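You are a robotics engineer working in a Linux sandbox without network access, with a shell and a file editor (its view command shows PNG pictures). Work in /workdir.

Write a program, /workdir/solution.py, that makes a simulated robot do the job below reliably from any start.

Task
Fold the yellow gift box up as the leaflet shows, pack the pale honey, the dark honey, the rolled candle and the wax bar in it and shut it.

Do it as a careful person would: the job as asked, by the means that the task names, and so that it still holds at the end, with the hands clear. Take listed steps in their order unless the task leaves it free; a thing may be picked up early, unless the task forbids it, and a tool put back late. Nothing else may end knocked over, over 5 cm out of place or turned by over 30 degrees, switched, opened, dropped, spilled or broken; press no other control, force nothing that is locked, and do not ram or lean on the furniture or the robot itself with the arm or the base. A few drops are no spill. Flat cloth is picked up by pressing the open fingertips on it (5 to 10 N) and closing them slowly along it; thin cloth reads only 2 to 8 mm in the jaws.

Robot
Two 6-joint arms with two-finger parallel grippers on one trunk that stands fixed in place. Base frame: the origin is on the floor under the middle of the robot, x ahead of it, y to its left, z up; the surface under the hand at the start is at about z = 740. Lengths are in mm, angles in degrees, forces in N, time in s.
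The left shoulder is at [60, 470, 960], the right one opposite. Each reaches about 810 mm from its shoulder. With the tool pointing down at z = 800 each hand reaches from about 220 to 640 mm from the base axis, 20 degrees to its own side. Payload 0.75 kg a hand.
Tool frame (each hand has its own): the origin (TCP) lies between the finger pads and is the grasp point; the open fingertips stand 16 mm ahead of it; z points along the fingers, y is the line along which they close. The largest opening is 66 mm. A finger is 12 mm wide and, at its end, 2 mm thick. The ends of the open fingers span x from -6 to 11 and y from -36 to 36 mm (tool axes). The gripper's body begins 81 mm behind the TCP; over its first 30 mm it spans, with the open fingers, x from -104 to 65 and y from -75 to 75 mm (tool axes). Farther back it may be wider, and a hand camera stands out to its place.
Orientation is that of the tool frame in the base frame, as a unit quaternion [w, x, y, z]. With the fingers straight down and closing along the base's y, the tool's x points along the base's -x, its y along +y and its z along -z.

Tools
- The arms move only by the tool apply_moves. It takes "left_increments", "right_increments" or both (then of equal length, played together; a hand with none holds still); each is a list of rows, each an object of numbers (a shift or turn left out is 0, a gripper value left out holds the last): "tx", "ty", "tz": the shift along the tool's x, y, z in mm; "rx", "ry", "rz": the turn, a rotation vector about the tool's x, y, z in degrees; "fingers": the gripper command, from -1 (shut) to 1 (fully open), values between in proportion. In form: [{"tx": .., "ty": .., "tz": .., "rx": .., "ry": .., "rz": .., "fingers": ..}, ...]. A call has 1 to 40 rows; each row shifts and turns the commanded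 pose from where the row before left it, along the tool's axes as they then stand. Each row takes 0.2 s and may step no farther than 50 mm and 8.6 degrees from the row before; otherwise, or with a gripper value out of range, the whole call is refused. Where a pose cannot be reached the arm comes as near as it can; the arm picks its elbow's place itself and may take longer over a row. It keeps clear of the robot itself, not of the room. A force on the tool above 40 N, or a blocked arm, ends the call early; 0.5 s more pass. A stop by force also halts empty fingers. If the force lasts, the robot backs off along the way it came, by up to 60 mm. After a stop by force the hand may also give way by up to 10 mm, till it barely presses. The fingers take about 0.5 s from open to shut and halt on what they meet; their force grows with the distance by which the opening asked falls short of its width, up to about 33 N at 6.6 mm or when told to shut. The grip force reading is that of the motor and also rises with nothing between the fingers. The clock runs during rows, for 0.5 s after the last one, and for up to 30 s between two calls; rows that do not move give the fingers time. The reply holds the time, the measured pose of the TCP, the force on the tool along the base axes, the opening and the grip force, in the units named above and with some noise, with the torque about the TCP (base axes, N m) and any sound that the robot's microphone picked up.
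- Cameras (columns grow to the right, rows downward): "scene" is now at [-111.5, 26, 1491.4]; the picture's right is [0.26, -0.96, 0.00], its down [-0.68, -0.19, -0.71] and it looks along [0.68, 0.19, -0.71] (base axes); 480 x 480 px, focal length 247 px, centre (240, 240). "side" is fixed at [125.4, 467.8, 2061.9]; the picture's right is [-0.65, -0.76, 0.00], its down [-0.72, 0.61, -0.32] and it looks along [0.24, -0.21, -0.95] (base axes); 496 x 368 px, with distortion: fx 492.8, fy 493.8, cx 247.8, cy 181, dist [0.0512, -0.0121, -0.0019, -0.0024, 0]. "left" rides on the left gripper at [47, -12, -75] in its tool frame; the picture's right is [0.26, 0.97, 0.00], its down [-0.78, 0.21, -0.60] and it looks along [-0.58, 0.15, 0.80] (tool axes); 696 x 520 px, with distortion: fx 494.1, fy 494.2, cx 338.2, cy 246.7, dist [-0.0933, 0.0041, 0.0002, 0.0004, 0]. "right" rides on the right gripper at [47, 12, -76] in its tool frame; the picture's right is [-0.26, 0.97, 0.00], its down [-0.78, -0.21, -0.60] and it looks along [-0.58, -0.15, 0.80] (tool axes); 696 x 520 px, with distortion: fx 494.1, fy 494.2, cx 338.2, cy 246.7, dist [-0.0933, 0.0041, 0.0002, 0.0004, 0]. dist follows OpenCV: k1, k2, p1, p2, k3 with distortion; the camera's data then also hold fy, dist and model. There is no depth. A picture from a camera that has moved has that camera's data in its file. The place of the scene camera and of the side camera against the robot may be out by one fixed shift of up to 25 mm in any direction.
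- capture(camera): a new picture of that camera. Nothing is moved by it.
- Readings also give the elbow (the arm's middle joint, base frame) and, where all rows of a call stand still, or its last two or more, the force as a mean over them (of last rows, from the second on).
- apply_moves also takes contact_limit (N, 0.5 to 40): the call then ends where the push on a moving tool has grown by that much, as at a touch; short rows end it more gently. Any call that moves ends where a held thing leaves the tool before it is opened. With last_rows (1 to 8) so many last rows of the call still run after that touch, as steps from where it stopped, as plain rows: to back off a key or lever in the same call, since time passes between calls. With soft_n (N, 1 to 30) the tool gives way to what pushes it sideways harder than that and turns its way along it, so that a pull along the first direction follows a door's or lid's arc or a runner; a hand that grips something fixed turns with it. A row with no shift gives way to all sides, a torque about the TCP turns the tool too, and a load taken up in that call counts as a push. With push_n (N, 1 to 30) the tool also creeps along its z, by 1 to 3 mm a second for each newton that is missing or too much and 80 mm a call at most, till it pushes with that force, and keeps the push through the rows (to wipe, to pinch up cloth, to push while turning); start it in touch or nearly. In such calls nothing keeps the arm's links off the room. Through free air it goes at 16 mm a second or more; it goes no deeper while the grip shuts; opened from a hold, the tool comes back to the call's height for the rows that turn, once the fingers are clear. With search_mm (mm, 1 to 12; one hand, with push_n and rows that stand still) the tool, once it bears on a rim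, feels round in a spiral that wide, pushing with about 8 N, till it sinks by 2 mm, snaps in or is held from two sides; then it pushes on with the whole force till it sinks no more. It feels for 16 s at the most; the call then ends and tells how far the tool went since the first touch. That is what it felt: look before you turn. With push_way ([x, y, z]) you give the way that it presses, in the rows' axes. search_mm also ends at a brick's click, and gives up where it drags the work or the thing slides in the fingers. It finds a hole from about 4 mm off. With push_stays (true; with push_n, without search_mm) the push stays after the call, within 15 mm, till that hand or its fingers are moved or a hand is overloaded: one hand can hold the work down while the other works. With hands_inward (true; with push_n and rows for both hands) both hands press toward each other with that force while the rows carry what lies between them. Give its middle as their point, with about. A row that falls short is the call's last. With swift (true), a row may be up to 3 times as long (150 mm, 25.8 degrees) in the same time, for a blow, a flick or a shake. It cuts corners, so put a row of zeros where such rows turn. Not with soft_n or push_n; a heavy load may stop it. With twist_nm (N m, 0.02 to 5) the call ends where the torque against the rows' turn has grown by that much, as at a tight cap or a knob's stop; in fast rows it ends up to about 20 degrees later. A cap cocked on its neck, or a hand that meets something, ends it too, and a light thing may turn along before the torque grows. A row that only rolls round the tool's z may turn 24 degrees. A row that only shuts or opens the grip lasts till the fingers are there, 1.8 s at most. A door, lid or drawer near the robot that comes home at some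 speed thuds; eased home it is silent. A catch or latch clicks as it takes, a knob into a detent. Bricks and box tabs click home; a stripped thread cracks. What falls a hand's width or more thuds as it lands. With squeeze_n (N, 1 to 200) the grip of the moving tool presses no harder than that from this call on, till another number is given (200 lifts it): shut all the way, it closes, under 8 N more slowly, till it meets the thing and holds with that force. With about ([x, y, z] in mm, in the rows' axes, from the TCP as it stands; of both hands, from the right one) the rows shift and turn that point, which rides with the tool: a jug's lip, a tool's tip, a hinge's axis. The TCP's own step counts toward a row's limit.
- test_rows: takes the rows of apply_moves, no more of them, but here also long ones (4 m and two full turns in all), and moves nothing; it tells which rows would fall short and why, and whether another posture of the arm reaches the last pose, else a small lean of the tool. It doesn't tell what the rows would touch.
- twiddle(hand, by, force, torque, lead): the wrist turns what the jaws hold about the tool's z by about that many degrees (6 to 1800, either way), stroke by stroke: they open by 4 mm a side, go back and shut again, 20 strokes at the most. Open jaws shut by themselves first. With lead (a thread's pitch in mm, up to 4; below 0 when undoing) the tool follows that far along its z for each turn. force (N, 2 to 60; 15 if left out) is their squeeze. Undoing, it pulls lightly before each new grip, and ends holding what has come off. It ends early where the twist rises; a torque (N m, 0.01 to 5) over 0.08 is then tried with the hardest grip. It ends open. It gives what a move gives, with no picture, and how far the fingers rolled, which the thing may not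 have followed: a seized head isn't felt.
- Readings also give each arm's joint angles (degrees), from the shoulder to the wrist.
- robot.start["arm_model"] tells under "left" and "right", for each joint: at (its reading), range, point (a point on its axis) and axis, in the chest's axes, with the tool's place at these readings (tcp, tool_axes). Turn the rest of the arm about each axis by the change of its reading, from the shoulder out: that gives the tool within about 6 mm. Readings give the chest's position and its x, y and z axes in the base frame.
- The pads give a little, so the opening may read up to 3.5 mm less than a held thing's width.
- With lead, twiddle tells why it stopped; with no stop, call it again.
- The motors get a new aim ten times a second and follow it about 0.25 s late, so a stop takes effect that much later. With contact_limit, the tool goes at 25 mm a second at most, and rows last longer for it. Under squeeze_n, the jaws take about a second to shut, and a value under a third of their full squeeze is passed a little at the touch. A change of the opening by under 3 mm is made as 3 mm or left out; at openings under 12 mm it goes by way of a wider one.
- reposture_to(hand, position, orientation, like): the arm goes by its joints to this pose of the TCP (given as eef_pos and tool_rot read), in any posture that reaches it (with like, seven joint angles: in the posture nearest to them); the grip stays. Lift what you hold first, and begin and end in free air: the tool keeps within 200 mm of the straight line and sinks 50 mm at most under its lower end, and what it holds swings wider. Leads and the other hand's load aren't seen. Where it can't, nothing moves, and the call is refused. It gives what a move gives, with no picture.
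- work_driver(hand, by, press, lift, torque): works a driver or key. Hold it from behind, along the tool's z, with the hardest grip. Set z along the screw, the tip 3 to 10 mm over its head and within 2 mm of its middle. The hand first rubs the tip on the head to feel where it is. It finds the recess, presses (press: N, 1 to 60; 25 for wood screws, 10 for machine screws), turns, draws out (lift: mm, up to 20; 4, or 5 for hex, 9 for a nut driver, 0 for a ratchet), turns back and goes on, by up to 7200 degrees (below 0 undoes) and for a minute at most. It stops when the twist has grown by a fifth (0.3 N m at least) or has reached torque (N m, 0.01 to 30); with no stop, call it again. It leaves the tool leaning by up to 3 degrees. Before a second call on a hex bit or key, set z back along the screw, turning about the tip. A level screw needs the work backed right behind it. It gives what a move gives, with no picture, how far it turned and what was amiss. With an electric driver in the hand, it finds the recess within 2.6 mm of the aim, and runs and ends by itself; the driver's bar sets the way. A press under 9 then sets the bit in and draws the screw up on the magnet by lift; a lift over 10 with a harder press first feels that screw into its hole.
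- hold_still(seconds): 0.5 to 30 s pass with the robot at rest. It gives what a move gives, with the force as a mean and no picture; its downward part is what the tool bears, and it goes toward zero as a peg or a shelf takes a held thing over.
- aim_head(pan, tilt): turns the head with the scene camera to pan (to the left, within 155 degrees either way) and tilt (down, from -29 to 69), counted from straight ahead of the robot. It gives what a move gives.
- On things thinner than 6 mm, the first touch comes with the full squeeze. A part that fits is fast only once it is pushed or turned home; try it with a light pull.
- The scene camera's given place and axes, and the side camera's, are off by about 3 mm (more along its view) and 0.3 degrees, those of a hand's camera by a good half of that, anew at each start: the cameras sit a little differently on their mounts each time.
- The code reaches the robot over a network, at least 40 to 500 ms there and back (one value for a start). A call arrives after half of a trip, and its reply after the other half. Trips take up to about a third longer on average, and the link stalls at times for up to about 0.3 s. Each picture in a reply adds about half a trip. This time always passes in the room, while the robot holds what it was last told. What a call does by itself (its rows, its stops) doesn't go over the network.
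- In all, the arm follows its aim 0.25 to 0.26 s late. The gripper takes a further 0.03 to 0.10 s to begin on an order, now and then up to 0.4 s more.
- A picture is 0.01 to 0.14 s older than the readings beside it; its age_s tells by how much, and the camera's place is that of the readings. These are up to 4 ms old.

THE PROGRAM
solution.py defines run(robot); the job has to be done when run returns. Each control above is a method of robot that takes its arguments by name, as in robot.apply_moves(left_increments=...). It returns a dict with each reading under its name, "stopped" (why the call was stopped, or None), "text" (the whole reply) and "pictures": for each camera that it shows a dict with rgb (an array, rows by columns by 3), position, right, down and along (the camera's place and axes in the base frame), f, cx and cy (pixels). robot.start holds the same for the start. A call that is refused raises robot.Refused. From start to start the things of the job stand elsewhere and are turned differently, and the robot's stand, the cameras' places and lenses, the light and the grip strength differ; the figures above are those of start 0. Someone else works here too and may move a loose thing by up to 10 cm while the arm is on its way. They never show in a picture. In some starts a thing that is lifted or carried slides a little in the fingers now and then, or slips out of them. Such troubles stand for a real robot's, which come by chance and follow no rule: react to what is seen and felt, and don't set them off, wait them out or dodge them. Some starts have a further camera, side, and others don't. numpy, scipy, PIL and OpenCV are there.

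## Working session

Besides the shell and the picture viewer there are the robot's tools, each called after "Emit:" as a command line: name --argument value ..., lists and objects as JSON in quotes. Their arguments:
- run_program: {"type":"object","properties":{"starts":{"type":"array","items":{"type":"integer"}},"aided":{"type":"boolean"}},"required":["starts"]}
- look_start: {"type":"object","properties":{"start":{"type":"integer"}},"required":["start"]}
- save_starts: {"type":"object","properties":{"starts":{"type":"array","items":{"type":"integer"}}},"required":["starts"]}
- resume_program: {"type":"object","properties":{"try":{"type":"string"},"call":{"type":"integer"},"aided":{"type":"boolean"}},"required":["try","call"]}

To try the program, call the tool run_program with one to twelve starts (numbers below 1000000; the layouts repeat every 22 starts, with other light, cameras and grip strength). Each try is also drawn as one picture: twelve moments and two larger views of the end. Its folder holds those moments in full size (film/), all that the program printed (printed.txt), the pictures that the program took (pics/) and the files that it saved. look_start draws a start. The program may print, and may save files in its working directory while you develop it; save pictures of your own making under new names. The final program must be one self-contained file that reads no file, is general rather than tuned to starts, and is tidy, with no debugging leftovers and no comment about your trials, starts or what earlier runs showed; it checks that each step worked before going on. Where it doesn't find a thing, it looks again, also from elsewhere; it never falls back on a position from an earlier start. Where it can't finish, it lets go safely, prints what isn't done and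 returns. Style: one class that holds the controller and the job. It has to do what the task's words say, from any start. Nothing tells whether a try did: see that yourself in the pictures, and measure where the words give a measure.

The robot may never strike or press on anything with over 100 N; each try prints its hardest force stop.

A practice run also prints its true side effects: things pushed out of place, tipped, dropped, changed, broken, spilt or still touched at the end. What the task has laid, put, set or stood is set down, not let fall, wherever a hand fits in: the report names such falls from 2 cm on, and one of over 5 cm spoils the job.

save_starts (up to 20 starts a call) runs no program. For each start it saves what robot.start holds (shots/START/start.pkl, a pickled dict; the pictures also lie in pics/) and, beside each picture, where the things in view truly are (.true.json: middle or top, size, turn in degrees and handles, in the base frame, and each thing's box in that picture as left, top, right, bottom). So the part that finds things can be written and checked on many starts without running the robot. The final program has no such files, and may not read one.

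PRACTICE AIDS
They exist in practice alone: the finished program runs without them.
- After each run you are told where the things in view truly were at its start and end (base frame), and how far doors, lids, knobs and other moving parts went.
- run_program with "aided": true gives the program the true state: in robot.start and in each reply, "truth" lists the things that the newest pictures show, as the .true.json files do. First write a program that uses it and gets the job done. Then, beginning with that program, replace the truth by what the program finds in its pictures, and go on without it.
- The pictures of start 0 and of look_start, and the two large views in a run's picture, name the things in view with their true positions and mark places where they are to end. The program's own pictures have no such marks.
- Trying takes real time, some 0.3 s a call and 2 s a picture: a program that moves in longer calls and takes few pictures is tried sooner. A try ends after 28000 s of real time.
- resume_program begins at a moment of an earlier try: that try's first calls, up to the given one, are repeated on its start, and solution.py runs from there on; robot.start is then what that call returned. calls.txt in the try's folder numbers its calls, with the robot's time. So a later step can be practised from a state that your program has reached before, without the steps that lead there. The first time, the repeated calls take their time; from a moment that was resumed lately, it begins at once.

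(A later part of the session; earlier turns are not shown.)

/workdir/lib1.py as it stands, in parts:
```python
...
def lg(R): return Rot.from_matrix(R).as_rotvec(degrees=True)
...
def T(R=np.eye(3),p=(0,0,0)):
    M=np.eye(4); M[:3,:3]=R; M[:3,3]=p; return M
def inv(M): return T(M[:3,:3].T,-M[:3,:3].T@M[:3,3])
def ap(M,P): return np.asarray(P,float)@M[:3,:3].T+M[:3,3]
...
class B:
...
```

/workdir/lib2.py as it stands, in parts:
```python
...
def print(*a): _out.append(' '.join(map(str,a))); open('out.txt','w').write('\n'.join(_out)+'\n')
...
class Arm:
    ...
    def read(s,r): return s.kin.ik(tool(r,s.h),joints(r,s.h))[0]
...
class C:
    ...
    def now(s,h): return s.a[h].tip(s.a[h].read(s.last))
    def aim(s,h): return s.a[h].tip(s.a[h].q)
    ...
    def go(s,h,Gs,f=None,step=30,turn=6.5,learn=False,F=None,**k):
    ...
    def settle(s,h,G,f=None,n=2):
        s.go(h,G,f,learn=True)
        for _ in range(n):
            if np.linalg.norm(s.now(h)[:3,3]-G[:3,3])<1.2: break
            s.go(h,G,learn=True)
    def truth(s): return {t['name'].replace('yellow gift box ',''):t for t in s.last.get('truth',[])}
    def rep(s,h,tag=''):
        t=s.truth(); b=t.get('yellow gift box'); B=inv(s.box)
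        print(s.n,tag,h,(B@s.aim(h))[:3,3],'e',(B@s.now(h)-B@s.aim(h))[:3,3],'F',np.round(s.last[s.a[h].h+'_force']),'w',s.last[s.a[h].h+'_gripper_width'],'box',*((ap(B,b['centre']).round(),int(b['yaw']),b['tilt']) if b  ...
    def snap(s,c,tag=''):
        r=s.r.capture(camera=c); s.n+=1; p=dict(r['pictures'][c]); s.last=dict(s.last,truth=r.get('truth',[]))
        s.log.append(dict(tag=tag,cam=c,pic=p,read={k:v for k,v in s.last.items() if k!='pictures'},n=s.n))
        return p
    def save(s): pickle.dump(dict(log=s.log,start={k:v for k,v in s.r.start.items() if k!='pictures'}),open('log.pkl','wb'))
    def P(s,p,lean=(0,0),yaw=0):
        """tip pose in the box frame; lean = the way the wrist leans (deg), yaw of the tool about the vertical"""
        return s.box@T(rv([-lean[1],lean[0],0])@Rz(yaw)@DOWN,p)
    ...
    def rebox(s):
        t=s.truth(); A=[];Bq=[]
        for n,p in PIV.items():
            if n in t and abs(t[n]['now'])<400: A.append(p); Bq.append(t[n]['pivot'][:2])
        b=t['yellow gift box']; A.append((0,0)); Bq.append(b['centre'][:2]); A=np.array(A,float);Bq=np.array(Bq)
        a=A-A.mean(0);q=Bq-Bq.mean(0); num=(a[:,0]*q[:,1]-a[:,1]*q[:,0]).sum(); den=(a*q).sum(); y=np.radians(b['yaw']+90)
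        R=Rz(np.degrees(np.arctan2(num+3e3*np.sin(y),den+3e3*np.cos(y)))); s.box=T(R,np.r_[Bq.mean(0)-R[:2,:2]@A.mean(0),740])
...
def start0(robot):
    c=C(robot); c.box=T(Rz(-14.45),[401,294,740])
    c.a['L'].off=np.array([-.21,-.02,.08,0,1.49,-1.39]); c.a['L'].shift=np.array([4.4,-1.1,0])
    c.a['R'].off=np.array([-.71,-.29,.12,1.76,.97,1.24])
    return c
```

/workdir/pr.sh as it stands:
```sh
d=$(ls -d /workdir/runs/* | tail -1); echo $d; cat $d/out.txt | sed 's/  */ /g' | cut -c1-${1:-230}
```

View /workdir/start0/pics/000_side.png

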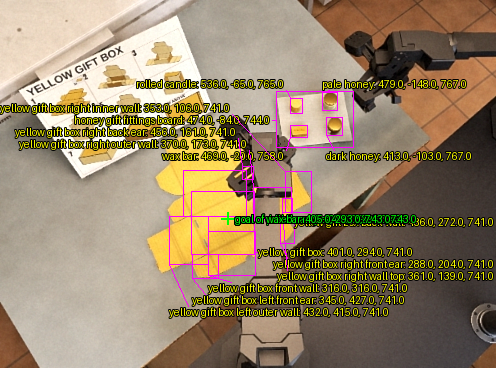

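View /workdir/start0/pics/000_scene.png

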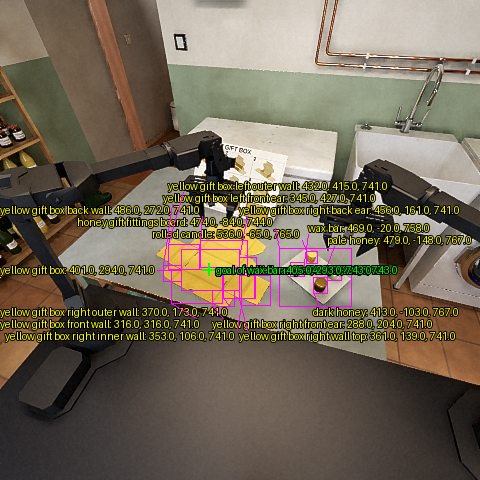

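```bash
cd /workdir && python3 -c "
import json
d=json.load(open('shots/0/pics/000_side.true.json'))
for t in d['things']: print(t)
print([k for k in d])
"; cat runs/010_start0/out.txt | sed 's/  */ /g'; ls runs/010_start0; ls v
```

```text
{'name': 'yellow gift box', 'centre': [401.0, 294.0, 741.0], 'size': [186.0, 113.0, 3.0], 'yaw': -104.0, 'tilt': 0, 'foot_top_z': [740.0, 743.0], 'box': [191, 191, 254, 254]}
{'name': 'pale honey', 'centre': [479.0, -148.0, 767.0], 'size': [40.0, 40.0, 39.0], 'yaw': 146.0, 'tilt': 0, 'foot_top_z': [748.0, 787.0], 'box': [322, 92, 337, 110]}
{'name': 'yellow gift box inside', 'top': [405.0, 293.0, 743.0], 'size': [142.0, 86.0], 'yaw': -104.0}
{'name': 'dark honey', 'centre': [413.0, -103.0, 767.0], 'size': [40.0, 40.0, 39.0], 'yaw': 146.0, 'tilt': 0, 'foot_top_z': [748.0, 787.0], 'box': [326, 117, 342, 135]}
{'name': 'rolled candle', 'centre': [536.0, -65.0, 765.0], 'size': [32.0, 32.0, 34.0], 'yaw': 146.0, 'tilt': 0, 'foot_top_z': [748.0, 782.0], 'box': [290, 98, 302, 113]}
{'name': 'wax bar', 'centre': [469.0, -20.0, 758.0], 'size': [44.0, 26.0, 20.0], 'yaw': -124.0, 'tilt': 0, 'foot_top_z': [748.0, 768.0], 'box': [290, 125, 307, 137]}
{'name': 'yellow gift box right outer wall', 'centre': [370.0, 173.0, 741.0], 'moves': 'turns', 'axis': [-0.97, 0.25, 0.0], 'pivot': [378.0, 204.0, 741.0], 'now': -0.0, 'shut_open': [90.0, 0.0], 'box': [253, 187, 291, 219]}
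{'name': 'yellow gift box right front ear', 'centre': [288.0, 204.0, 741.0], 'handles': [[287.0, 185.0, 741.0]], 'moves': 'turns', 'axis': [-0.97, 0.25, 0.0], 'pivot': [293.0, 229.0, 741.0], 'now': -0.0, 'shut_open': [90.0, 0.0], 'box': [280, 217, 294, 243]}
{'name': 'honey gift fittings board', 'centre': [474.0, -84.0, 744.0], 'size': [160.0, 200.0, 8.0], 'yaw': 146.0, 'tilt': 0, 'foot_top_z': [740.0, 748.0], 'box': [276, 91, 353, 147]}
{'name': 'yellow gift box right wall top', 'centre': [361.0, 139.0, 741.0], 'moves': 'turns', 'axis': [-0.97, 0.25, 0.0], 'pivot': [362.0, 143.0, 741.0], 'now': 0.0, 'shut_open': [90.0, 0.0], 'box': [282, 198, 292, 212]}
{'name': 'yellow gift box front wall', 'centre': [316.0, 316.0, 741.0], 'moves': 'turns', 'axis': [0.25, 0.97, 0.0], 'pivot': [346.0, 308.0, 741.0], 'now': 0.0, 'shut_open': [90.0, 0.0], 'box': [208, 231, 255, 275]}
{'name': 'yellow gift box right back ear', 'centre': [456.0, 161.0, 741.0], 'handles': [[448.0, 144.0, 741.0]], 'moves': 'turns', 'axis': [-0.97, 0.25, 0.0], 'pivot': [465.0, 185.0, 741.0], 'now': 0.0, 'shut_open': [90.0, 0.0], 'box': [242, 166, 253, 179]}
{'name': 'yellow gift box right inner wall', 'centre': [353.0, 106.0, 741.0], 'handles': [[347.0, 84.0, 741.0]], 'moves': 'turns', 'axis': [-0.97, 0.25, 0.0], 'pivot': [360.0, 136.0, 741.0], 'now': 0.0, 'shut_open': [90.0, 0.0], 'box': [285, 171, 311, 212]}
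{'name': 'yellow gift box back wall', 'centre': [486.0, 272.0, 741.0], 'moves': 'turns', 'axis': [-0.25, -0.97, 0.0], 'pivot': [456.0, 280.0, 741.0], 'now': -0.0, 'shut_open': [90.0, 0.0], 'box': [183, 170, 246, 216]}
{'name': 'yellow gift box left front ear', 'centre': [345.0, 427.0, 741.0], 'handles': [[354.0, 445.0, 741.0]], 'moves': 'turns', 'axis': [0.97, -0.25, 0.0], 'pivot': [337.0, 403.0, 741.0], 'now': -0.0, 'shut_open': [90.0, 0.0], 'box': [192, 254, 218, 278]}
{'name': 'yellow gift box left outer wall', 'centre': [432.0, 415.0, 741.0], 'moves': 'turns', 'axis': [0.97, -0.25, 0.0], 'pivot': [424.0, 385.0, 741.0], 'now': -0.0, 'shut_open': [90.0, 0.0], 'box': [169, 216, 208, 264]}
['time_s', 'things']
6 L [-87.5 -40. 10.6] e [-0.3 0.9 -0.6] w 66.1 box [ 0. -0. 1.] -104 0 {}
7 L [-87.5 -40. -7.4] e [ 1.6 -0.4 8.6] w 66.1 box [1. 0. 2.] -104 0 {}
STOP stopped in row 1 (left hand): the force on the tool passed its limit at 45 N (the readings are from after the 
8 sq L [-86. -40.6 1.4] e [0. 0. 0.] w 66.1 box [1. 0. 2.] -104 0 {}
STOP stopped in row 3 (left hand): the force on the tool passed its limit at 48 N (the readings are from after the 
9 sq L [-86.1 -40.5 1.3] e [0. 0. 0.] w 63.7 box [1. 0. 2.] -104 0 {}
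10 3 L [-87.5 -40. -4.3] e [ 3.4 -0.7 7.8] w 62.5 box [ 3. -0. 2.] -104 0 {'fw': 4.5}
11 8 L [-87.2 -40. -1.4] e [ 3.3 -1.1 7.6] w 62.3 box [ 3. -0. 1.] -104 0 {'fw': 9.5}
12 15 L [-86.4 -40. 2.5] e [ 3.6 -1.1 7.6] w 61.9 box [ 3. -0. 1.] -104 0 {'fw': 16.6}
13 25 L [-84.4 -40. 7.9] e [ 3.6 -1.2 7.4] w 61.7 box [ 3. -0. 1.] -104 0 {'fw': 26.6}
14 35 L [-81.5 -40. 12.9] e [ 3.4 -1.3 7.3] w 59.6 box [4. 0. 1.] -104 0 {'fw': 35.6}
15 45 L [-77.8 -40. 17.3] e [ 3.4 -1.3 7. ] w 59.8 box [4. 0. 1.] -104 0 {'fw': 45.8}
18 open L [-77.8 -40. 17.3] e [ 2.8 -1.1 7.6] w 63.4 box [4. 0. 2.] -104 0 {'fw': 19.9}
19 back L [-85.5 -40. 5.3] e [ 5.6 -2.2 8.4] w 65.0 box [ 7. -0. 2.] -103 0 {'fw': 19.0, 'row': 0.6, 'low': 0.6}
20 back L [-87.5 -40. -7.2] e [ 6.4 -2.3 8.6] w 66.1 box [ 7. -0. 2.] -103 0 {'fw': 19.0, 'row': 0.6, 'low': 0.6}
23 L [ -0. 290. 150.] e [-1. -1.1 -8.5] w 66.1 box [ 7. -0. 2.] -103 0 {'low': 0.6, 'fw': 19.0}
calls.txt
film
film.png
log.pkl
out.txt
pics
printed.txt
solution.py
a.png
b.png
mosaic.png
```

```bash
cd /workdir && cat lib1.py lib2.py > solution.py && cat >> solution.py <<'E'
def run(robot):
    c=start0(robot); P=c.P
    c.go('L',P([0,290,150],(0,25),0),1,learn=True)
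    c.snap('side')
    Q=lambda x,z,l,w=66:P([x,-40,z],(l,0),90)@T(p=[0,w/2,0])
    g=lambda w:w/33-1
    x=-54.2
    c.go('L',[P([-60,100,150],(0,0),90),Q(x,60,-2)],learn=True); c.settle('L',Q(x,10,-2)); c.go('L',Q(x,-1.5,-2),step=3); c.rep('L')
    c.go('L',Q(x,-1.5,-2,60),g(60)); c.rep('L','sq')
    for a in(10,25,45,58):
        c.go('L',Q(x,-1.5,a,60),turn=4); c.rep('L',a)
    c.go('L',[Q(x,-1.5,58,66)],1); c.rep('L','open')
    c.go('L',[Q(x,10,58,66)],1); c.rep('L','up')
    c.go('L',[Q(x,40,30,66),Q(x,60,0,66)],1); c.rep('L','off'); c.rebox()
    c.settle('L',Q(x,10,0)); c.go('L',Q(x,-1.5,0),step=3); c.rep('L','down')
    for w in(58,52,46,40):
        c.go('L',Q(x,-1.5,0,w),g(w)); c.rep('L',f'w{w}')
    for a in(15,30,45):
        c.go('L',Q(x,-1.5,a,w),turn=4); c.rep('L',a)
    c.go('L',[Q(x,3,45,w),Q(x,3,20,w),Q(x,5,0,w)]); c.rep('L','back'); c.rebox()
    c.go('L',Q(x,-1.5,0,w),step=3); c.rep('L','down')
    for w in(30,20,12,3):
        c.go('L',Q(x,-1.5,0,w),g(w)); c.rep('L',f'w{w}')
    c.go('L',Q(x,3,0,w),g(w)); c.go('L',Q(x,3,0,20),g(20)); c.go('L',Q(x,3,0,40),g(40));c.rep('L','rel')
    c.go('L',Q(x,40,0,40),g(40)); c.rebox()
    H=lambda a,r,dz=0:P([-56.5,0,1.4+dz],(a-90,0),90)@T(p=[0,0,-r])
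    for a in(100,110,120,130):
        c.go('L',[H(85,30)],g(30)); c.go('L',[H(85,30)]*3,-1,squeeze_n=200); c.rep('L','grip')
        c.go('L',H(a,30,-1),turn=4); c.rep('L',a)
        c.go('L',H(a-26,30),turn=4); c.go('L',[H(a-26,30)]*2,g(40)); c.rep('L','rel'); c.rebox()
    c.go('L',[H(90,30)],g(30)); c.go('L',[H(90,30)]*3,-1,squeeze_n=200); c.rep('L','grip')
    for z in(5,10,20,40,70,100,130):
        c.go('L',H(90,30,z),step=10); c.rep('L',f'z{z}')
        if z in(40,130): c.snap('side'); c.snap('scene'); c.rep('L')
    c.go('L',H(90,30,0),step=10); c.go('L',[H(90,30)]*2,g(40)); c.rep('L','rel')
    c.go('L',[H(90,130),P([0,290,150],(0,25),0)]); c.snap('side'); c.rep('L')
    c.save()
E
python3 dry.py
```

```text
dry ok 73
```

Emit:
run_program --starts '[0]' --aided true

```text
start 0: the program ran to its end; ended at 122 s after 73 calls; force stops 0; side effects: none; picture: runs/012_start0/film.png
truly, at the start (base frame, mm): yellow gift box middle [401.0, 294.0, 741.0], turned -104.0 degrees; pale honey middle [479.0, -148.0, 767.0], turned 146.0 degrees; yellow gift box inside top [405.0, 293.0, 743.0], turned -104.0 degrees; dark honey middle [413.0, -103.0, 767.0], turned 146.0 degrees; rolled candle middle [536.0, -65.0, 765.0], turned 146.0 degrees; wax bar middle [469.0, -20.0, 758.0], turned -124.0 degrees; yellow gift box right outer wall middle [370.0, 173.0, 741.0], turned to -0.0 degrees (shut 90.0, open 0.0); yellow gift box right front ear middle [288.0, 204.0, 741.0], turned to -0.0 degrees (shut 90.0, open 0.0); honey gift fittings board middle [474.0, -84.0, 744.0], turned 146.0 degrees; yellow gift box right wall top middle [361.0, 139.0, 741.0], turned to 0.0 degrees (shut 90.0, open 0.0); yellow gift box front wall middle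 [316.0, 316.0, 741.0], turned to 0.0 degrees (shut 90.0, open 0.0); yellow gift box right back ear middle [456.0, 161.0, 741.0], turned to 0.0 degrees (shut 90.0, open 0.0); yellow gift box right inner wall middle [353.0, 106.0, 741.0], turned to 0.0 degrees (shut 90.0, open 0.0); yellow gift box back wall middle [486.0, 272.0, 741.0], turned to -0.0 degrees (shut 90.0, open 0.0); yellow gift box left front ear middle [345.0, 427.0, 741.0], turned to -0.0 degrees (shut 90.0, open 0.0); yellow gift box left outer wall middle [432.0, 415.0, 741.0], turned to -0.0 degrees (shut 90.0, open 0.0)
truly, at the end (base frame, mm): yellow gift box middle [427.0, 286.0, 742.0], turned -104.0 degrees; pale honey middle [479.0, -148.0, 767.0], turned 146.0 degrees; yellow gift box inside top [431.0, 285.0, 743.0], turned -104.0 degrees; dark honey middle [413.0, -103.0, 767.0], turned 146.0 degrees; rolled candle middle [536.0, -65.0, 765.0], turned 146.0 degrees; wax bar middle [469.0, -20.0, 758.0], turned -124.0 degrees; yellow gift box left inner wall middle [474.0, 474.0, 742.0], turned to 0.0 degrees (shut 90.0, open 0.0); yellow gift box left wall top middle [466.0, 441.0, 742.0], turned to 0.0 degrees (shut 90.0, open 0.0); yellow gift box left outer wall middle [457.0, 407.0, 742.0], turned to 0.0 degrees (shut 90.0, open 0.0); yellow gift box left back ear middle [539.0, 377.0, 742.0], turned to 0.0 degrees (shut 90.0, open 0.0); yellow gift box left front ear middle [371.0, 419.0, 742.0], turned to 0.2 degrees (shut 90.0, open 0.0); yellow gift box left lid wing middle [622.0, 346.0, 742.0], turned to 0.0 degrees (shut 90.0, open 0.0); honey gift fittings board middle [474.0, -84.0, 744.0], turned 146.0 degrees; yellow gift box back wall middle [512.0, 265.0, 742.0],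 turned to -0.0 degrees (shut 90.0, open 0.0); yellow gift box front wall middle [342.0, 307.0, 742.0], turned to -0.0 degrees (shut 90.0, open 0.0); yellow gift box right inner wall middle [380.0, 98.0, 742.0], turned to 0.0 degrees (shut 90.0, open 0.0)
truly, parts that move: yellow gift box right outer wall turns from 90 (shut) to 0 (open) degrees: -0 at the start, -0 to 0.1 on the way, 0 at the end; yellow gift box right front ear turns from 90 (shut) to 0 (open) degrees: -0 at the start, -0 to 0.1 on the way, 0.1 at the end; yellow gift box right wall top turns from 90 (shut) to 0 (open) degrees: 0 at the start, 0 to 0 on the way, -0 at the end; yellow gift box front wall turns from 90 (shut) to 0 (open) degrees: 0 at the start, 0 to 11.1 on the way, -0 at the end; yellow gift box right back ear turns from 90 (shut) to 0 (open) degrees: 0 at the start, 0 to 0 on the way, 0 at the end; yellow gift box right inner wall turns from 90 (shut) to 0 (open) degrees: 0 at the start, 0 to 0 on the way, 0 at the end; yellow gift box back wall turns from 90 (shut) to 0 (open) degrees: -0 at the start, -0 to -0 on the way, -0 at the end; yellow gift box left front ear turns from 90 (shut) to 0 (open) degrees: -0 at the start, -0 to 0.2 on the way, 0.2 at the end
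```

```bash
cd /workdir && ./pr.sh
```

```text
bash: ./pr.sh: Permission denied
```

```bash
cd /workdir && chmod +x pr.sh; ./pr.sh | head -24
```

```text
/workdir/runs/012_start0
7 L [-87.2 -40. -2.6] e [ 1.6 -0.6 3.9] F [-9. 8. 17.] w 65.9 box [ 0. -0. 2.] -104 0 {}
8 sq L [-84.2 -40. -2.5] e [ 0.4 -0.8 3.7] F [-11. 5. 18.] w 60.7 box [4. 0. 2.] -104 0 {}
9 10 L [-83.7 -40. 3.7] e [ 2.3 -1.5 4. ] F [-8. 5. 16.] w 60.7 box [ 6. -0. 1.] -104 0 {'fw': 11.1}
10 25 L [-81.4 -40. 11.2] e [ 2.6 -1.1 3.7] F [-5. 2. 11.] w 59.0 box [ 6. -0. 2.] -104 0 {}
11 45 L [-75.4 -40. 19.7] e [ 2.5 -1.4 3.5] F [-4. 2. 14.] w 58.9 box [ 6. -0. 2.] -104 0 {}
12 58 L [-70.1 -40. 23.9] e [ 2.8 -1.3 3.8] F [-3. 2. 13.] w 58.7 box [ 6. -0. 2.] -104 0 {}
13 open L [-71.7 -40. 26.5] e [ 3.3 -1.2 3.6] F [14. -7. 15.] w 63.9 box [ 6. -0. 2.] -104 0 {}
14 up L [-71.7 -40. 38. ] e [-0.9 0.5 -3.9] F [ 7. -5. -6.] w 65.5 box [2. 0. 2.] -105 0 {}
15 off L [-87.2 -40. 60. ] e [-0.1 0.1 -1.2] F [ 5. -4. -3.] w 65.5 box [2. 0. 2.] -105 0 {}
19 down L [-87.2 -40. -1.5] e [ 0.8 -0. 4. ] F [-3. 2. 18.] w 64.8 box [1. 0. 2.] -105 0 {}
20 w58 L [-83.2 -40. -1.5] e [-1.5 -0.7 3.7] F [-12. 8. 22.] w 58.1 box [ 2. -1. 2.] -104 0 {}
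21 w52 L [-80.2 -40. -1.5] e [-1.3 -1.3 4.2] F [-13. 8. 23.] w 53.3 box [ 4. -1. 2.] -105 0 {}
22 w46 L [-77.2 -40. -1.5] e [-0.4 -1.6 4.2] F [-11. 4. 15.] w 45.7 box [ 6. -1. 2.] -104 0 {}
23 w40 L [-74.2 -40. -1.5] e [-0.3 -1.5 4.1] F [-11. 6. 17.] w 40.3 box [ 8. -1. 2.] -104 0 {}
24 15 L [-73.5 -40. 3.7] e [ 0.8 -1.6 4. ] F [-9. 5. 16.] w 38.5 box [ 9. -1. 2.] -104 0 {}
25 30 L [-71.5 -40. 8.5] e [ 0.6 -1.6 4. ] F [-8. 4. 16.] w 38.3 box [ 9. -1. 2.] -104 0 {}
26 45 L [-68.3 -40. 12.6] e [ 0.7 -1.5 4.2] F [-6. 4. 15.] w 38.3 box [ 9. -1. 2.] -104 0 {}
27 back L [-74.2 -40. 5. ] e [-0.5 -0.1 -1.2] F [ 6. -3. -5.] w 39.8 box [ 9. -1. 2.] -104 0 {}
28 down L [-74.2 -40. -1.5] e [-0.7 -1. 3.9] F [-11. 8. 21.] w 40.3 box [ 5. -1. 2.] -104 0 {}
29 w30 L [-69.2 -40. -1.5] e [-0.7 -1.8 4.1] F [-12. 6. 19.] w 29.9 box [12. -2. 2.] -104 0 {}
30 w20 L [-64.2 -40. -1.5] e [-0.6 -1.6 4.1] F [-11. 4. 18.] w 19.3 box [14. -1. 1.] -104 0 {}
31 w12 L [-60.2 -40. -1.5] e [-0.7 -1.7 4. ] F [-10. 3. 20.] w 12.2 box [15. -2. 2.] -104 0 {}
32 w3 L [-55.7 -40. -1.5] e [-1.3 -1.9 4. ] F [-14. 6. 20.] w 2.9 box [18. -2. 2.] -104 0 {}
```

```bash
cd /workdir && python3 - <<'E'
s=open('lib2.py').read()
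s=s.replace("'e',(B@s.now(h)-B@s.aim(h))[:3,3],","'e',(B@s.now(h)-B@s.aim(h))[:3,3],B[:3,:3]@lg(s.now(h)[:3,:3]@s.aim(h)[:3,:3].T),")
open('lib2.py','w').write(s)
E
cat lib1.py lib2.py > solution.py && cat >> solution.py <<'E'
def run(robot):
    c=start0(robot); P=c.P; F=[0,0,-12]
    c.go('L',P([0,290,150],(0,25),0),1,learn=True)
    c.snap('side')
    Q=lambda x,z,l,w=66:P([x,-40,z],(l,0),90)@T(p=[0,w/2,0])
    g=lambda w:w/33-1
    fw=lambda:c.truth()['front wall']['now']
    x=-53.5
    c.go('L',[P([-60,100,150],(0,0),90),Q(x,60,-2)],learn=True)
    for l in(-1.8,-1.2,-2.4):
        c.settle('L',Q(x,10,l),1); c.go('L',Q(x,2.3,l),step=3); c.rep('L','land'); c.go('L',[Q(x,2.8,l)]*2,F=F); c.rep('L','press')
        c.go('L',Q(x,2.8,l,61),g(60),F=F); c.rep('L','sq')
        c.go('L',Q(x,2.8,4,60),g(57),F=F); c.rep('L','sq')
        for a in(15,30,45,58):
            c.go('L',Q(x,2.8,a,60),turn=6,F=F); c.rep('L',a)
            if fw()<3: break
        c.go('L',[Q(x,2.8,a,66)],1,F=F); c.rep('L','open')
        c.go('L',[Q(x,10,a,66),Q(x,40,a/2,66),Q(x,60,0,66)],1); c.rep('L','off'); c.rebox()
        if fw()>10: break
    else: return
    c.settle('L',Q(x,10,0)); c.go('L',Q(x,2.3,0),step=3);c.go('L',Q(x,2.8,0),F=F); c.rep('L','down')
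    for w in(58,52,46,40):
        c.go('L',Q(x,2.8,0,w),g(w),F=F); c.rep('L',f'w{w}')
    for a in(15,30,45):
        c.go('L',Q(x,2.8,a,w),turn=4,F=F); c.rep('L',a)
    c.go('L',[Q(x,3,45,w),Q(x,3,20,w),Q(x,5,0,w)]); c.rep('L','back'); c.rebox()
    c.go('L',Q(x,2.3,0,w),step=3); c.rep('L','down')
    for w in(30,20,12,3):
        c.go('L',Q(x,2.8,0,w),g(w),F=F); c.rep('L',f'w{w}')
    c.go('L',Q(x,3,0,w),g(w)); c.go('L',Q(x,3,0,20),g(20)); c.go('L',Q(x,3,0,40),g(40));c.rep('L','rel')
    c.go('L',Q(x,40,0,40),g(40)); c.rebox()
    H=lambda a,r,dz=0:P([-56.5,-30,1.4+dz],(a-90,0),90)@T(p=[0,0,-r])
    for a in(100,110,120,130):
        c.go('L',[H(85,30)],g(30)); c.go('L',[H(85,30)]*3,-1); c.rep('L','grip')
        c.go('L',H(a,30,-1),turn=4); c.rep('L',a)
        c.go('L',H(a-26,30),turn=4); c.go('L',[H(a-26,30)]*2,g(40)); c.rep('L','rel'); c.rebox()
    c.go('L',[H(90,30)],g(30)); c.go('L',[H(90,30)]*3,-1); c.rep('L','grip')
    for z in(5,10,20,40,70,100,130):
        c.go('L',H(90,30,z),step=10); c.rep('L',f'z{z}')
        if z in(40,130): c.snap('side'); c.rep('L'); c.snap('scene'); c.rep('L')
    c.go('L',H(90,30,0),step=10); c.go('L',[H(90,30)]*2,g(40)); c.rep('L','rel')
    c.go('L',[H(90,130),P([0,290,150],(0,25),0)]); c.snap('side'); c.rep('L')
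    c.save()
E
python3 dry.py
```

```text
dry ok 33
```

Emit:
run_program --starts '[0]' --aided true

```text
start 0: the program ran to its end; ended at 61 s after 39 calls; force stops 0; side effects: none; picture: runs/013_start0/film.png
truly, at the start (base frame, mm): yellow gift box middle [401.0, 294.0, 741.0], turned -104.0 degrees; pale honey middle [479.0, -148.0, 767.0], turned 146.0 degrees; yellow gift box inside top [405.0, 293.0, 743.0], turned -104.0 degrees; dark honey middle [413.0, -103.0, 767.0], turned 146.0 degrees; rolled candle middle [536.0, -65.0, 765.0], turned 146.0 degrees; wax bar middle [469.0, -20.0, 758.0], turned -124.0 degrees; yellow gift box right outer wall middle [370.0, 173.0, 741.0], turned to -0.0 degrees (shut 90.0, open 0.0); yellow gift box right front ear middle [288.0, 204.0, 741.0], turned to -0.0 degrees (shut 90.0, open 0.0); honey gift fittings board middle [474.0, -84.0, 744.0], turned 146.0 degrees; yellow gift box right wall top middle [361.0, 139.0, 741.0], turned to 0.0 degrees (shut 90.0, open 0.0); yellow gift box front wall middle [316.0, 316.0, 741.0], turned to 0.0 degrees (shut 90.0, open 0.0); yellow gift box right back ear middle [456.0, 161.0, 741.0], turned to 0.0 degrees (shut 90.0, open 0.0); yellow gift box right inner wall middle [353.0, 106.0, 741.0], turned to 0.0 degrees (shut 90.0, open 0.0); yellow gift box back wall middle [486.0, 272.0, 741.0], turned to -0.0 degrees (shut 90.0, open 0.0); yellow gift box left front ear middle [345.0, 427.0, 741.0], turned to -0.0 degrees (shut 90.0, open 0.0); yellow gift box left outer wall middle [432.0, 415.0, 741.0], turned to -0.0 degrees (shut 90.0, open 0.0)
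truly, at the end (base frame, mm): yellow gift box middle [407.0, 293.0, 742.0], turned -104.0 degrees; pale honey middle [479.0, -148.0, 767.0], turned 146.0 degrees; yellow gift box inside top [411.0, 292.0, 743.0], turned -104.0 degrees; dark honey middle [413.0, -103.0, 767.0], turned 146.0 degrees; rolled candle middle [536.0, -65.0, 765.0], turned 146.0 degrees; wax bar middle [469.0, -20.0, 758.0], turned -124.0 degrees; yellow gift box front wall middle [322.0, 314.0, 745.0], turned to 6.6 degrees (shut 90.0, open 0.0); yellow gift box right front ear middle [295.0, 202.0, 745.0], turned to 0.1 degrees (shut 90.0, open 0.0); yellow gift box right outer wall middle [377.0, 172.0, 742.0], turned to 0.6 degrees (shut 90.0, open 0.0); yellow gift box left front ear middle [350.0, 425.0, 745.0], turned to 0.3 degrees (shut 90.0, open 0.0); yellow gift box right wall top middle [369.0, 138.0, 742.0], turned to -0.0 degrees (shut 90.0, open 0.0); yellow gift box back wall middle [492.0, 272.0, 742.0], turned to -0.1 degrees (shut 90.0, open 0.0); yellow gift box right inner wall middle [360.0, 105.0, 743.0], turned to -0.0 degrees (shut 90.0, open 0.0); yellow gift box left outer wall middle [437.0, 414.0, 742.0], turned to 0.5 degrees (shut 90.0, open 0.0); yellow gift box right back ear middle [463.0, 161.0, 742.0], turned to 0.0 degrees (shut 90.0, open 0.0); yellow gift box left wall top middle [445.0, 448.0, 742.0], turned to -0.0 degrees (shut 90.0, open 0.0)
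truly, parts that move: yellow gift box right outer wall turns from 90 (shut) to 0 (open) degrees: -0 at the start, -0 to 0.8 on the way, 0.6 at the end; yellow gift box right front ear turns from 90 (shut) to 0 (open) degrees: -0 at the start, -0 to 0.1 on the way, 0.1 at the end; yellow gift box right wall top turns from 90 (shut) to 0 (open) degrees: 0 at the start, 0 to 0 on the way, -0 at the end; yellow gift box front wall turns from 90 (shut) to 0 (open) degrees: 0 at the start, -0.1 to 30 on the way, 6.6 at the end; yellow gift box right back ear turns from 90 (shut) to 0 (open) degrees: 0 at the start, 0 to 0 on the way, 0 at the end; yellow gift box right inner wall turns from 90 (shut) to 0 (open) degrees: 0 at the start, 0 to 0 on the way, -0 at the end; yellow gift box back wall turns from 90 (shut) to 0 (open) degrees: -0 at the start, -0.4 to -0 on the way, -0.1 at the end; yellow gift box left front ear turns from 90 (shut) to 0 (open) degrees: -0 at the start, -0 to 0.3 on the way, 0.3 at the end
```

```bash
cd /workdir && ./pr.sh
```

```text
/workdir/runs/013_start0
7 land L [-86.5 -40. 1.3] e [-0.8 0.4 0.5] [-0.1 0.2 -0.1] F [-1. 1. 7.] w 65.9 box [ 0. -0. 2.] -104 0 {}
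8 press L [-86.5 -40. 1.8] e [-0.9 0.3 -0.1] [-0.2 0.2 -0.1] F [-3. 4. 17.] w 65.9 box [ 0. -0. 2.] -104 0 {}
9 sq L [-84. -40. 1.8] e [-3.1 0.3 -0. ] [-0.1 0.6 -0.1] F [-10. 4. 20.] w 63.4 box [ 0. -0. 2.] -104 0 {}
10 sq L [-83.4 -40. 4.9] e [-3.6 0.6 0.2] [-0.1 0.4 -0.1] F [-11. 6. 20.] w 63.0 box [ 0. -0. 2.] -104 0 {'fw': 6.0}
11 15 L [-82.5 -40. 10.6] e [-2.7 0.5 -0.4] [-0.3 0.4 -0.2] F [-8. 4. 18.] w 56.2 box [1. 0. 2.] -104 0 {}
12 open L [-85.4 -40. 11.3] e [-0.8 0.2 0.1] [-0.3 0.1 -0.2] F [ 3. -2. 8.] w 65.3 box [4. 1. 2.] -103 0 {}
13 off L [-86.5 -40. 60. ] e [ 0.3 -0.2 -2.2] [-0.3 0.7 -0.4] F [ 5. -3. -3.] w 66.1 box [4. 1. 2.] -103 0 {}
17 land L [-86.5 -40. 1.6] e [ 0.9 -0.1 1.9] [-0.1 -0.4 -0.1] F [-3. 3. 8.] w 66.1 box [0. 0. 2.] -103 0 {}
18 press L [-86.5 -40. 2.1] e [ 0.9 -0.3 1. ] [-0.1 -0.4 -0.1] F [-3. 2. 17.] w 65.9 box [0. 0. 2.] -103 0 {}
19 sq L [-84. -40. 2.2] e [-3.3 -0.1 0.3] [0.1 0.6 0.1] F [-7. 2. 21.] w 60.3 box [1. 0. 2.] -103 0 {}
20 sq L [-83.4 -40. 4.9] e [-3.9 0. 0.4] [0.3 0.4 0.2] F [-12. 7. 20.] w 58.7 box [1. 0. 2.] -103 0 {'fw': 4.6}
21 15 L [-82.5 -40. 10.6] e [-3.4 -0. 0.2] [ 0. -0.1 0.2] F [-11. 4. 20.] w 58.7 box [1. 0. 1.] -103 0 {'fw': 15.1}
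22 30 L [-79.5 -40. 17.8] e [-2.8 -0.1 0.6] [ 0.3 -0. -0.1] F [-12. 5. 22.] w 58.7 box [1. 0. 1.] -103 0 {'fw': 30.0}
23 45 L [-74.7 -40. 24. ] e [-1.1 -0.2 -1.6] [ 0.4 -0. -0.1] F [-8. 3. 18.] w 55.4 box [1. 0. 2.] -103 0 {'fw': 6.5}
24 58 L [-69.4 -40. 28.2] e [-1.3 0.1 -2. ] [ 0.3 -0.3 -0.4] F [-8. 3. 20.] w 54.9 box [1. 0. 2.] -103 0 {'fw': 6.5}
25 open L [-71. -40. 30.8] e [-1.7 -0.1 -0.4] [ 0.1 0.3 -0.1] F [ 5. -5. 8.] w 64.1 box [1. 0. 2.] -103 0 {'fw': 6.5}
26 off L [-86.5 -40. 60. ] e [ 0.8 -0.5 -0.7] [-0.2 0. 0.2] F [ 6. -4. -3.] w 65.9 box [2. 1. 2.] -103 0 {'fw': 6.5}
30 land L [-86.5 -40. 0.9] e [-1.2 0. 2.9] [ 0.1 0. -0.2] F [-3. 4. 13.] w 66.1 box [-2. -2. 6.] -104 4 {'fw': 4.0}
31 press L [-86.5 -40. 1.4] e [-1.1 -0. 2.2] [-0.1 0.2 -0.2] F [-1. 1. 22.] w 66.1 box [-2. -2. 6.] -104 4 {'fw': 4.0}
32 sq L [-84. -40. 1.5] e [-6.3 0.2 1.7] [ 0.2 0.7 -0.2] F [-11. 4. 24.] w 60.8 box [-2. -2. 6.] -104 4 {'fw': 4.0}
33 sq L [-83.4 -40. 4.9] e [-6.8 0. 0.2] [ 0.3 0.5 -0.3] F [-10. 5. 20.] w 55.6 box [-2. -2. 2.] -104 0 {'fw': 3.8, 'row': 0.8, 'low': 0.8}
34 15 L [-82.5 -40. 10.6] e [-6.5 0.2 -0.2] [ 0.4 0.5 -0.4] F [-10. 4. 18.] w 55.4 box [-2. -2. 2.] -104 0 {'fw': 4.2, 'row': 0.8, 'low': 0.8}
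35 30 L [-79.5 -40. 17.8] e [-6.6 0.1 -0.5] [ 0.6 0.9 -0.6] F [-9. 4. 17.] w 55.1 box [-2. -2. 2.] -104 0 {'fw': 5.0, 'row': 0.8, 'low': 0.8}
36 45 L [-74.7 -40. 24. ] e [-6.3 0. -1. ] [ 0.6 0.8 -0.9] F [-10. 4. 19.] w 54.5 box [-2. -1. 2.] -104 0 {'fw': 5.1, 'row': 0.8, 'low': 0.8}
37 58 L [-69.4 -40. 28.2] e [-4.9 0. -1.8] [ 0.4 0.7 -0.9] F [-10. 4. 17.] w 54.7 box [-2. -2. 2.] -104 0 {'fw': 6.6, 'row': 0.8, 'low': 0.7}
38 open L [-71. -40. 30.8] e [-4.1 -0.1 -0. ] [ 0.3 0.8 -0.9] F [ 3. -2. 7.] w 63.7 box [-1. -1. 2.] -104 0 {'fw': 6.6, 'row': 0.6, 'low': 0.6}
39 off L [-86.5 -40. 60. ] e [-2.3 -0.8 0.3] [ 0. 0.6 -0.3] F [ 6. -3. -3.] w 65.7 box [ 0. -1. 2.] -104 0 {'fw': 6.6, 'row': 0.6}
```

```bash
cd /workdir && cat lib1.py lib2.py > solution.py && cat >> solution.py <<'E'
def run(robot):
    c=start0(robot); P=c.P
    c.go('L',P([0,290,150],(0,25),0),1,learn=True)
    c.snap('side')
    Q=lambda x,z,l,w=66:P([x,-40,z],(l,0),90)@T(p=[0,w/2,0])
    g=lambda w:w/33-1
    def st(): 
        t=c.truth(); B=inv(c.box); n=B@c.now('L'); w=c.last['left_gripper_width']
        return f"[fw {t['front wall']['now']:.1f} l {np.degrees(np.arcsin(n[2,1])):.1f} w {w} g {c.last['left_grasp_force']} Bx {(n@[0,-w/2,0,1])[0]:.1f} bx {ap(B,t['yellow gift box']['centre'])[0]:.0f}]"
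    x=-53.7
    c.go('L',[P([-60,100,150],(0,0),90),Q(x,60,-2)],learn=True)
    for l,sq,N in[(-2.4,3,14),(-3.2,3,14),(-1.6,3,14),(-2.4,6,14),(-3.2,6,14),(-1.6,6,14),(-2.4,10,18),(-3.2,10,18),(-4,6,18),(-4,3,18)]:
        F=[0,0,-N]; o=[]
        c.settle('L',Q(x,10,l),1); c.go('L',Q(x,2.3,l),step=3); c.go('L',[Q(x,2.8,l)]*2,F=F); o.append(st())
        c.go('L',[Q(x,2.8,l,64)]*4,-1,F=F,squeeze_n=sq); o.append(st())
        c.go('L',Q(x,2.8,22,62),turn=6,F=F); o.append(st())
        if c.truth()['front wall']['now']>5:
            c.go('L',[Q(x,2.8,22,62)]*15,F=F); o.append(st())
        c.go('L',Q(x,2.8,0,62),turn=6,F=F); c.go('L',[Q(x,4,0,66),Q(x,12,0,66)],1); c.go('L',Q(x,20,l))
        print(l,sq,N,*o); c.rebox()
    c.save()
E
python3 dry.py
```

```text
dry ok 103
```

Emit:
run_program --starts '[0]' --aided true

```text
start 0: the program ran to its end; ended at 176 s after 101 calls; force stops 2, the hardest at 50 N; side effects: none; picture: runs/014_start0/film.png
truly, at the start (base frame, mm): yellow gift box middle [401.0, 294.0, 741.0], turned -104.0 degrees; pale honey middle [479.0, -148.0, 767.0], turned 146.0 degrees; yellow gift box inside top [405.0, 293.0, 743.0], turned -104.0 degrees; dark honey middle [413.0, -103.0, 767.0], turned 146.0 degrees; rolled candle middle [536.0, -65.0, 765.0], turned 146.0 degrees; wax bar middle [469.0, -20.0, 758.0], turned -124.0 degrees; yellow gift box right outer wall middle [370.0, 173.0, 741.0], turned to -0.0 degrees (shut 90.0, open 0.0); yellow gift box right front ear middle [288.0, 204.0, 741.0], turned to -0.0 degrees (shut 90.0, open 0.0); honey gift fittings board middle [474.0, -84.0, 744.0], turned 146.0 degrees; yellow gift box right wall top middle [361.0, 139.0, 741.0], turned to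 0.0 degrees (shut 90.0, open 0.0); yellow gift box front wall middle [316.0, 316.0, 741.0], turned to 0.0 degrees (shut 90.0, open 0.0); yellow gift box right back ear middle [456.0, 161.0, 741.0], turned to 0.0 degrees (shut 90.0, open 0.0); yellow gift box right inner wall middle [353.0, 106.0, 741.0], turned to 0.0 degrees (shut 90.0, open 0.0); yellow gift box back wall middle [486.0, 272.0, 741.0], turned to -0.0 degrees (shut 90.0, open 0.0); yellow gift box left front ear middle [345.0, 427.0, 741.0], turned to -0.0 degrees (shut 90.0, open 0.0); yellow gift box left outer wall middle [432.0, 415.0, 741.0], turned to -0.0 degrees (shut 90.0, open 0.0)
truly, at the end (base frame, mm): yellow gift box middle [403.0, 293.0, 742.0], turned -104.0 degrees; pale honey middle [479.0, -148.0, 767.0], turned 146.0 degrees; yellow gift box inside top [407.0, 292.0, 743.0], turned -104.0 degrees; dark honey middle [413.0, -103.0, 767.0], turned 146.0 degrees; rolled candle middle [536.0, -65.0, 765.0], turned 146.0 degrees; wax bar middle [469.0, -20.0, 758.0], turned -124.0 degrees; yellow gift box front wall middle [320.0, 314.0, 752.0], turned to 19.5 degrees (shut 90.0, open 0.0); yellow gift box right front ear middle [292.0, 202.0, 752.0], turned to 0.0 degrees (shut 90.0, open 0.0); yellow gift box right outer wall middle [372.0, 172.0, 742.0], turned to 0.0 degrees (shut 90.0, open 0.0); yellow gift box left front ear middle [349.0, 425.0, 752.0], turned to 0.0 degrees (shut 90.0, open 0.0); yellow gift box right wall top middle [363.0, 138.0, 742.0], turned to -0.0 degrees (shut 90.0, open 0.0); yellow gift box back wall middle [488.0, 271.0, 742.0], turned to -0.0 degrees (shut 90.0, open 0.0); yellow gift box right inner wall middle [355.0, 105.0, 742.0], turned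 to -0.0 degrees (shut 90.0, open 0.0); yellow gift box left outer wall middle [434.0, 414.0, 742.0], turned to 0.0 degrees (shut 90.0, open 0.0); yellow gift box right back ear middle [458.0, 160.0, 742.0], turned to 0.0 degrees (shut 90.0, open 0.0); yellow gift box left wall top middle [443.0, 448.0, 742.0], turned to 0.0 degrees (shut 90.0, open 0.0)
truly, parts that move: yellow gift box right outer wall turns from 90 (shut) to 0 (open) degrees: -0 at the start, -0 to 0.1 on the way, 0 at the end; yellow gift box right front ear turns from 90 (shut) to 0 (open) degrees: -0 at the start, -0 to -0 on the way, 0 at the end; yellow gift box right wall top turns from 90 (shut) to 0 (open) degrees: 0 at the start, 0 to 0 on the way, -0 at the end; yellow gift box front wall turns from 90 (shut) to 0 (open) degrees: 0 at the start, 0 to 47.9 on the way, 19.5 at the end; yellow gift box right back ear turns from 90 (shut) to 0 (open) degrees: 0 at the start, 0 to 0 on the way, 0 at the end; yellow gift box right inner wall turns from 90 (shut) to 0 (open) degrees: 0 at the start, 0 to 0 on the way, -0 at the end; yellow gift box back wall turns from 90 (shut) to 0 (open) degrees: -0 at the start, -0.2 to -0 on the way, -0 at the end; yellow gift box left front ear turns from 90 (shut) to 0 (open) degrees: -0 at the start, -0 to -0 on the way, 0 at the end
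```

```bash
cd /workdir && ./pr.sh 300
```

```text
/workdir/runs/014_start0
-2.4 3 14 [fw 0.0 l -2.4 w 65.5 g 0.1 Bx -54.3 bx 0] [fw 0.2 l -2.4 w 64.3 g 5.3 Bx -54.7 bx 0] [fw 25.0 l 21.6 w 63.2 g 2.0 Bx -54.7 bx 0] [fw 25.3 l 21.9 w 63.2 g 2.5 Bx -54.6 bx 0]
-3.2 3 14 [fw 8.2 l -3.1 w 65.5 g 0.0 Bx -54.7 bx -0] [fw 8.2 l -3.0 w 62.6 g 3.0 Bx -57.2 bx -0] [fw 32.1 l 21.9 w 60.3 g 3.2 Bx -57.1 bx -0] [fw 32.1 l 21.9 w 60.3 g 3.4 Bx -57.1 bx -0]
-1.6 3 14 [fw 11.1 l -2.0 w 66.1 g 0.1 Bx -53.5 bx 1] [fw 11.3 l -1.7 w 61.2 g 2.8 Bx -55.8 bx -0] [fw 35.9 l 22.3 w 60.1 g 2.8 Bx -55.6 bx -0] [fw 35.9 l 22.3 w 60.1 g 3.0 Bx -55.5 bx -0]
-2.4 6 14 [fw 13.2 l -2.5 w 65.5 g 0.1 Bx -53.9 bx 1] [fw 13.4 l -2.5 w 59.6 g 6.9 Bx -55.6 bx 0] [fw 38.1 l 21.6 w 58.7 g 3.5 Bx -55.3 bx 0] [fw 38.3 l 21.8 w 58.7 g 3.3 Bx -55.3 bx 0]
-3.2 6 14 [fw 16.3 l -2.7 w 65.9 g 0.1 Bx -55.3 bx 0] [fw 16.2 l -2.8 w 58.7 g 7.3 Bx -57.0 bx -1] [fw 41.7 l 21.9 w 57.4 g 4.0 Bx -56.7 bx -1] [fw 42.1 l 22.4 w 57.4 g 3.7 Bx -56.6 bx -1]
-1.6 6 14 [fw 19.9 l -1.4 w 65.3 g 0.0 Bx -54.1 bx 0] [fw 20.2 l -1.7 w 56.2 g 5.5 Bx -58.0 bx -1] [fw 44.3 l 22.2 w 55.4 g 12.8 Bx -58.1 bx -2] [fw 44.4 l 22.3 w 55.4 g 6.1 Bx -58.1 bx -2]
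-2.4 10 18 [fw 22.1 l -2.4 w 65.5 g 0.0 Bx -54.2 bx 0] [fw 22.7 l -2.6 w 56.0 g 7.9 Bx -56.4 bx -1] [fw 47.7 l 22.0 w 53.8 g 8.9 Bx -57.4 bx -1] [fw 47.9 l 22.0 w 53.6 g 8.7 Bx -57.5 bx -1]
-3.2 10 18 [fw 25.4 l -2.9 w 65.9 g 1.1 Bx -54.9 bx 0] [fw 24.1 l -2.7 w 60.5 g 5.8 Bx -59.3 bx -3] [fw 44.8 l 21.8 w 55.1 g 8.5 Bx -59.6 bx -3] [fw 44.9 l 21.9 w 55.1 g 8.7 Bx -59.6 bx -3]
STOP stopped in row 2 (left hand): the force on the tool passed its limit at 50 N (the readings are from after the 
-4 6 18 [fw 23.6 l -3.8 w 65.9 g 0.0 Bx -54.8 bx -0] [fw 22.2 l -3.5 w 61.6 g 4.1 Bx -59.0 bx -0] [fw 41.0 l 21.8 w 55.6 g 8.3 Bx -58.6 bx -1] [fw 41.2 l 22.0 w 55.6 g 7.8 Bx -58.5 bx -1]
STOP stopped in row 2 (left hand): the force on the tool passed its limit at 47 N (the readings are from after the 
-4 3 18 [fw 19.5 l -3.8 w 65.5 g 0.0 Bx -54.6 bx 0] [fw 19.5 l -3.5 w 61.0 g 4.2 Bx -59.1 bx -1] [fw 39.7 l 22.6 w 56.7 g 3.2 Bx -59.2 bx -2] [fw 39.7 l 22.6 w 56.7 g 3.2 Bx -59.2 bx -2]
```

```bash
cd /workdir && cat lib1.py lib2.py > solution.py && cat >> solution.py <<'E'
def run(robot):
    c=start0(robot); P=c.P; F=[0,0,-12]
    c.go('L',P([0,290,150],(0,25),0),1,learn=True)
    c.snap('side')
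    Q=lambda x,z,l,w=66:P([x,-40,z],(l,0),90)@T(p=[0,w/2,0])
    g=lambda w:w/33-1
    fw=lambda:c.truth()['front wall']['now']
    x=-53.7; l=-2.4
    c.go('L',[P([-60,100,150],(0,0),90),Q(x,60,-2)],learn=True)
    c.settle('L',Q(x,10,l),1); c.go('L',Q(x,2.3,l),step=3); c.go('L',[Q(x,2.8,l)]*2,F=F)
    c.go('L',[Q(x,2.8,l,64)]*4,-1,F=F,squeeze_n=3)
    c.go('L',Q(x,2.8,55,62),turn=6,F=F); c.rep('L',55)
    c.go('L',Q(x,2.8,29,62),turn=6,F=F); c.rep('L',29)
    c.go('L',[Q(x,2.8,29,66)]*3,1,F=F); c.rep('L','open')
    c.go('L',[Q(x,2.8,0,66)],1,F=F); c.rep('L','back')
    w=63*np.cos(np.radians(fw()))+3
    c.go('L',[Q(x,2.8,0,w)],g(w),F=F); c.go('L',[Q(x,2.8,0,w-2)]*4,-1,F=F); c.rep('L','sq')
    c.go('L',Q(x,2.8,55,w-3),turn=6,F=F); c.rep('L',55)
    c.go('L',Q(x,2.8,29,w-3),turn=6,F=F); c.rep('L',29)
    c.go('L',[Q(x,2.8,29,w+5)]*3,g(w+5),F=F); c.rep('L','open')
    c.go('L',[Q(x,5,0,w+5),Q(x,40,0,66)],1); c.rep('L','back'); c.rebox()
    H=lambda a,r,dz=0:P([-56.5,-30,1.4+dz],(90-a,0),90)
    H=lambda a,r,dz=0:P([-56.5,-30,1.4+dz],(a-90,0),90)@T(p=[0,0,-r])
    a0=fw()
    c.go('L',[H(a0,60),H(a0,30)])
    for a in(90,100,110,120,130):
        c.go('L',[H(fw(),30)],g(20)); c.go('L',[H(fw(),30)]*3,-1,squeeze_n=200); c.rep('L','grip')
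        c.go('L',H(a,30,-1),turn=4); c.rep('L',a)
        c.go('L',H(a-20,30),turn=4); c.go('L',[H(a-20,30)]*2,g(40)); c.rep('L','rel'); c.go('L',[H(a-20,30)]*10); c.rep('L','rel'); c.rebox()
    c.go('L',[H(fw(),30)],g(20)); c.go('L',[H(fw(),30)]*3,-1); c.rep('L','grip'); c.go('L',H(90,30))
    for z in(5,10,20,40,70,100,130):
        c.go('L',H(90,30,z),step=10); c.rep('L',f'z{z}')
        if z in(40,130): c.snap('side'); c.rep('L'); c.snap('scene'); c.rep('L')
    c.go('L',H(90,30,0),step=10); c.go('L',[H(90,30)]*2,g(40)); c.rep('L','rel')
    c.go('L',[H(90,130),P([0,290,150],(0,25),0)]); c.snap('side'); c.rep('L')
    c.save()
E
true
```

```text
(no output)
```

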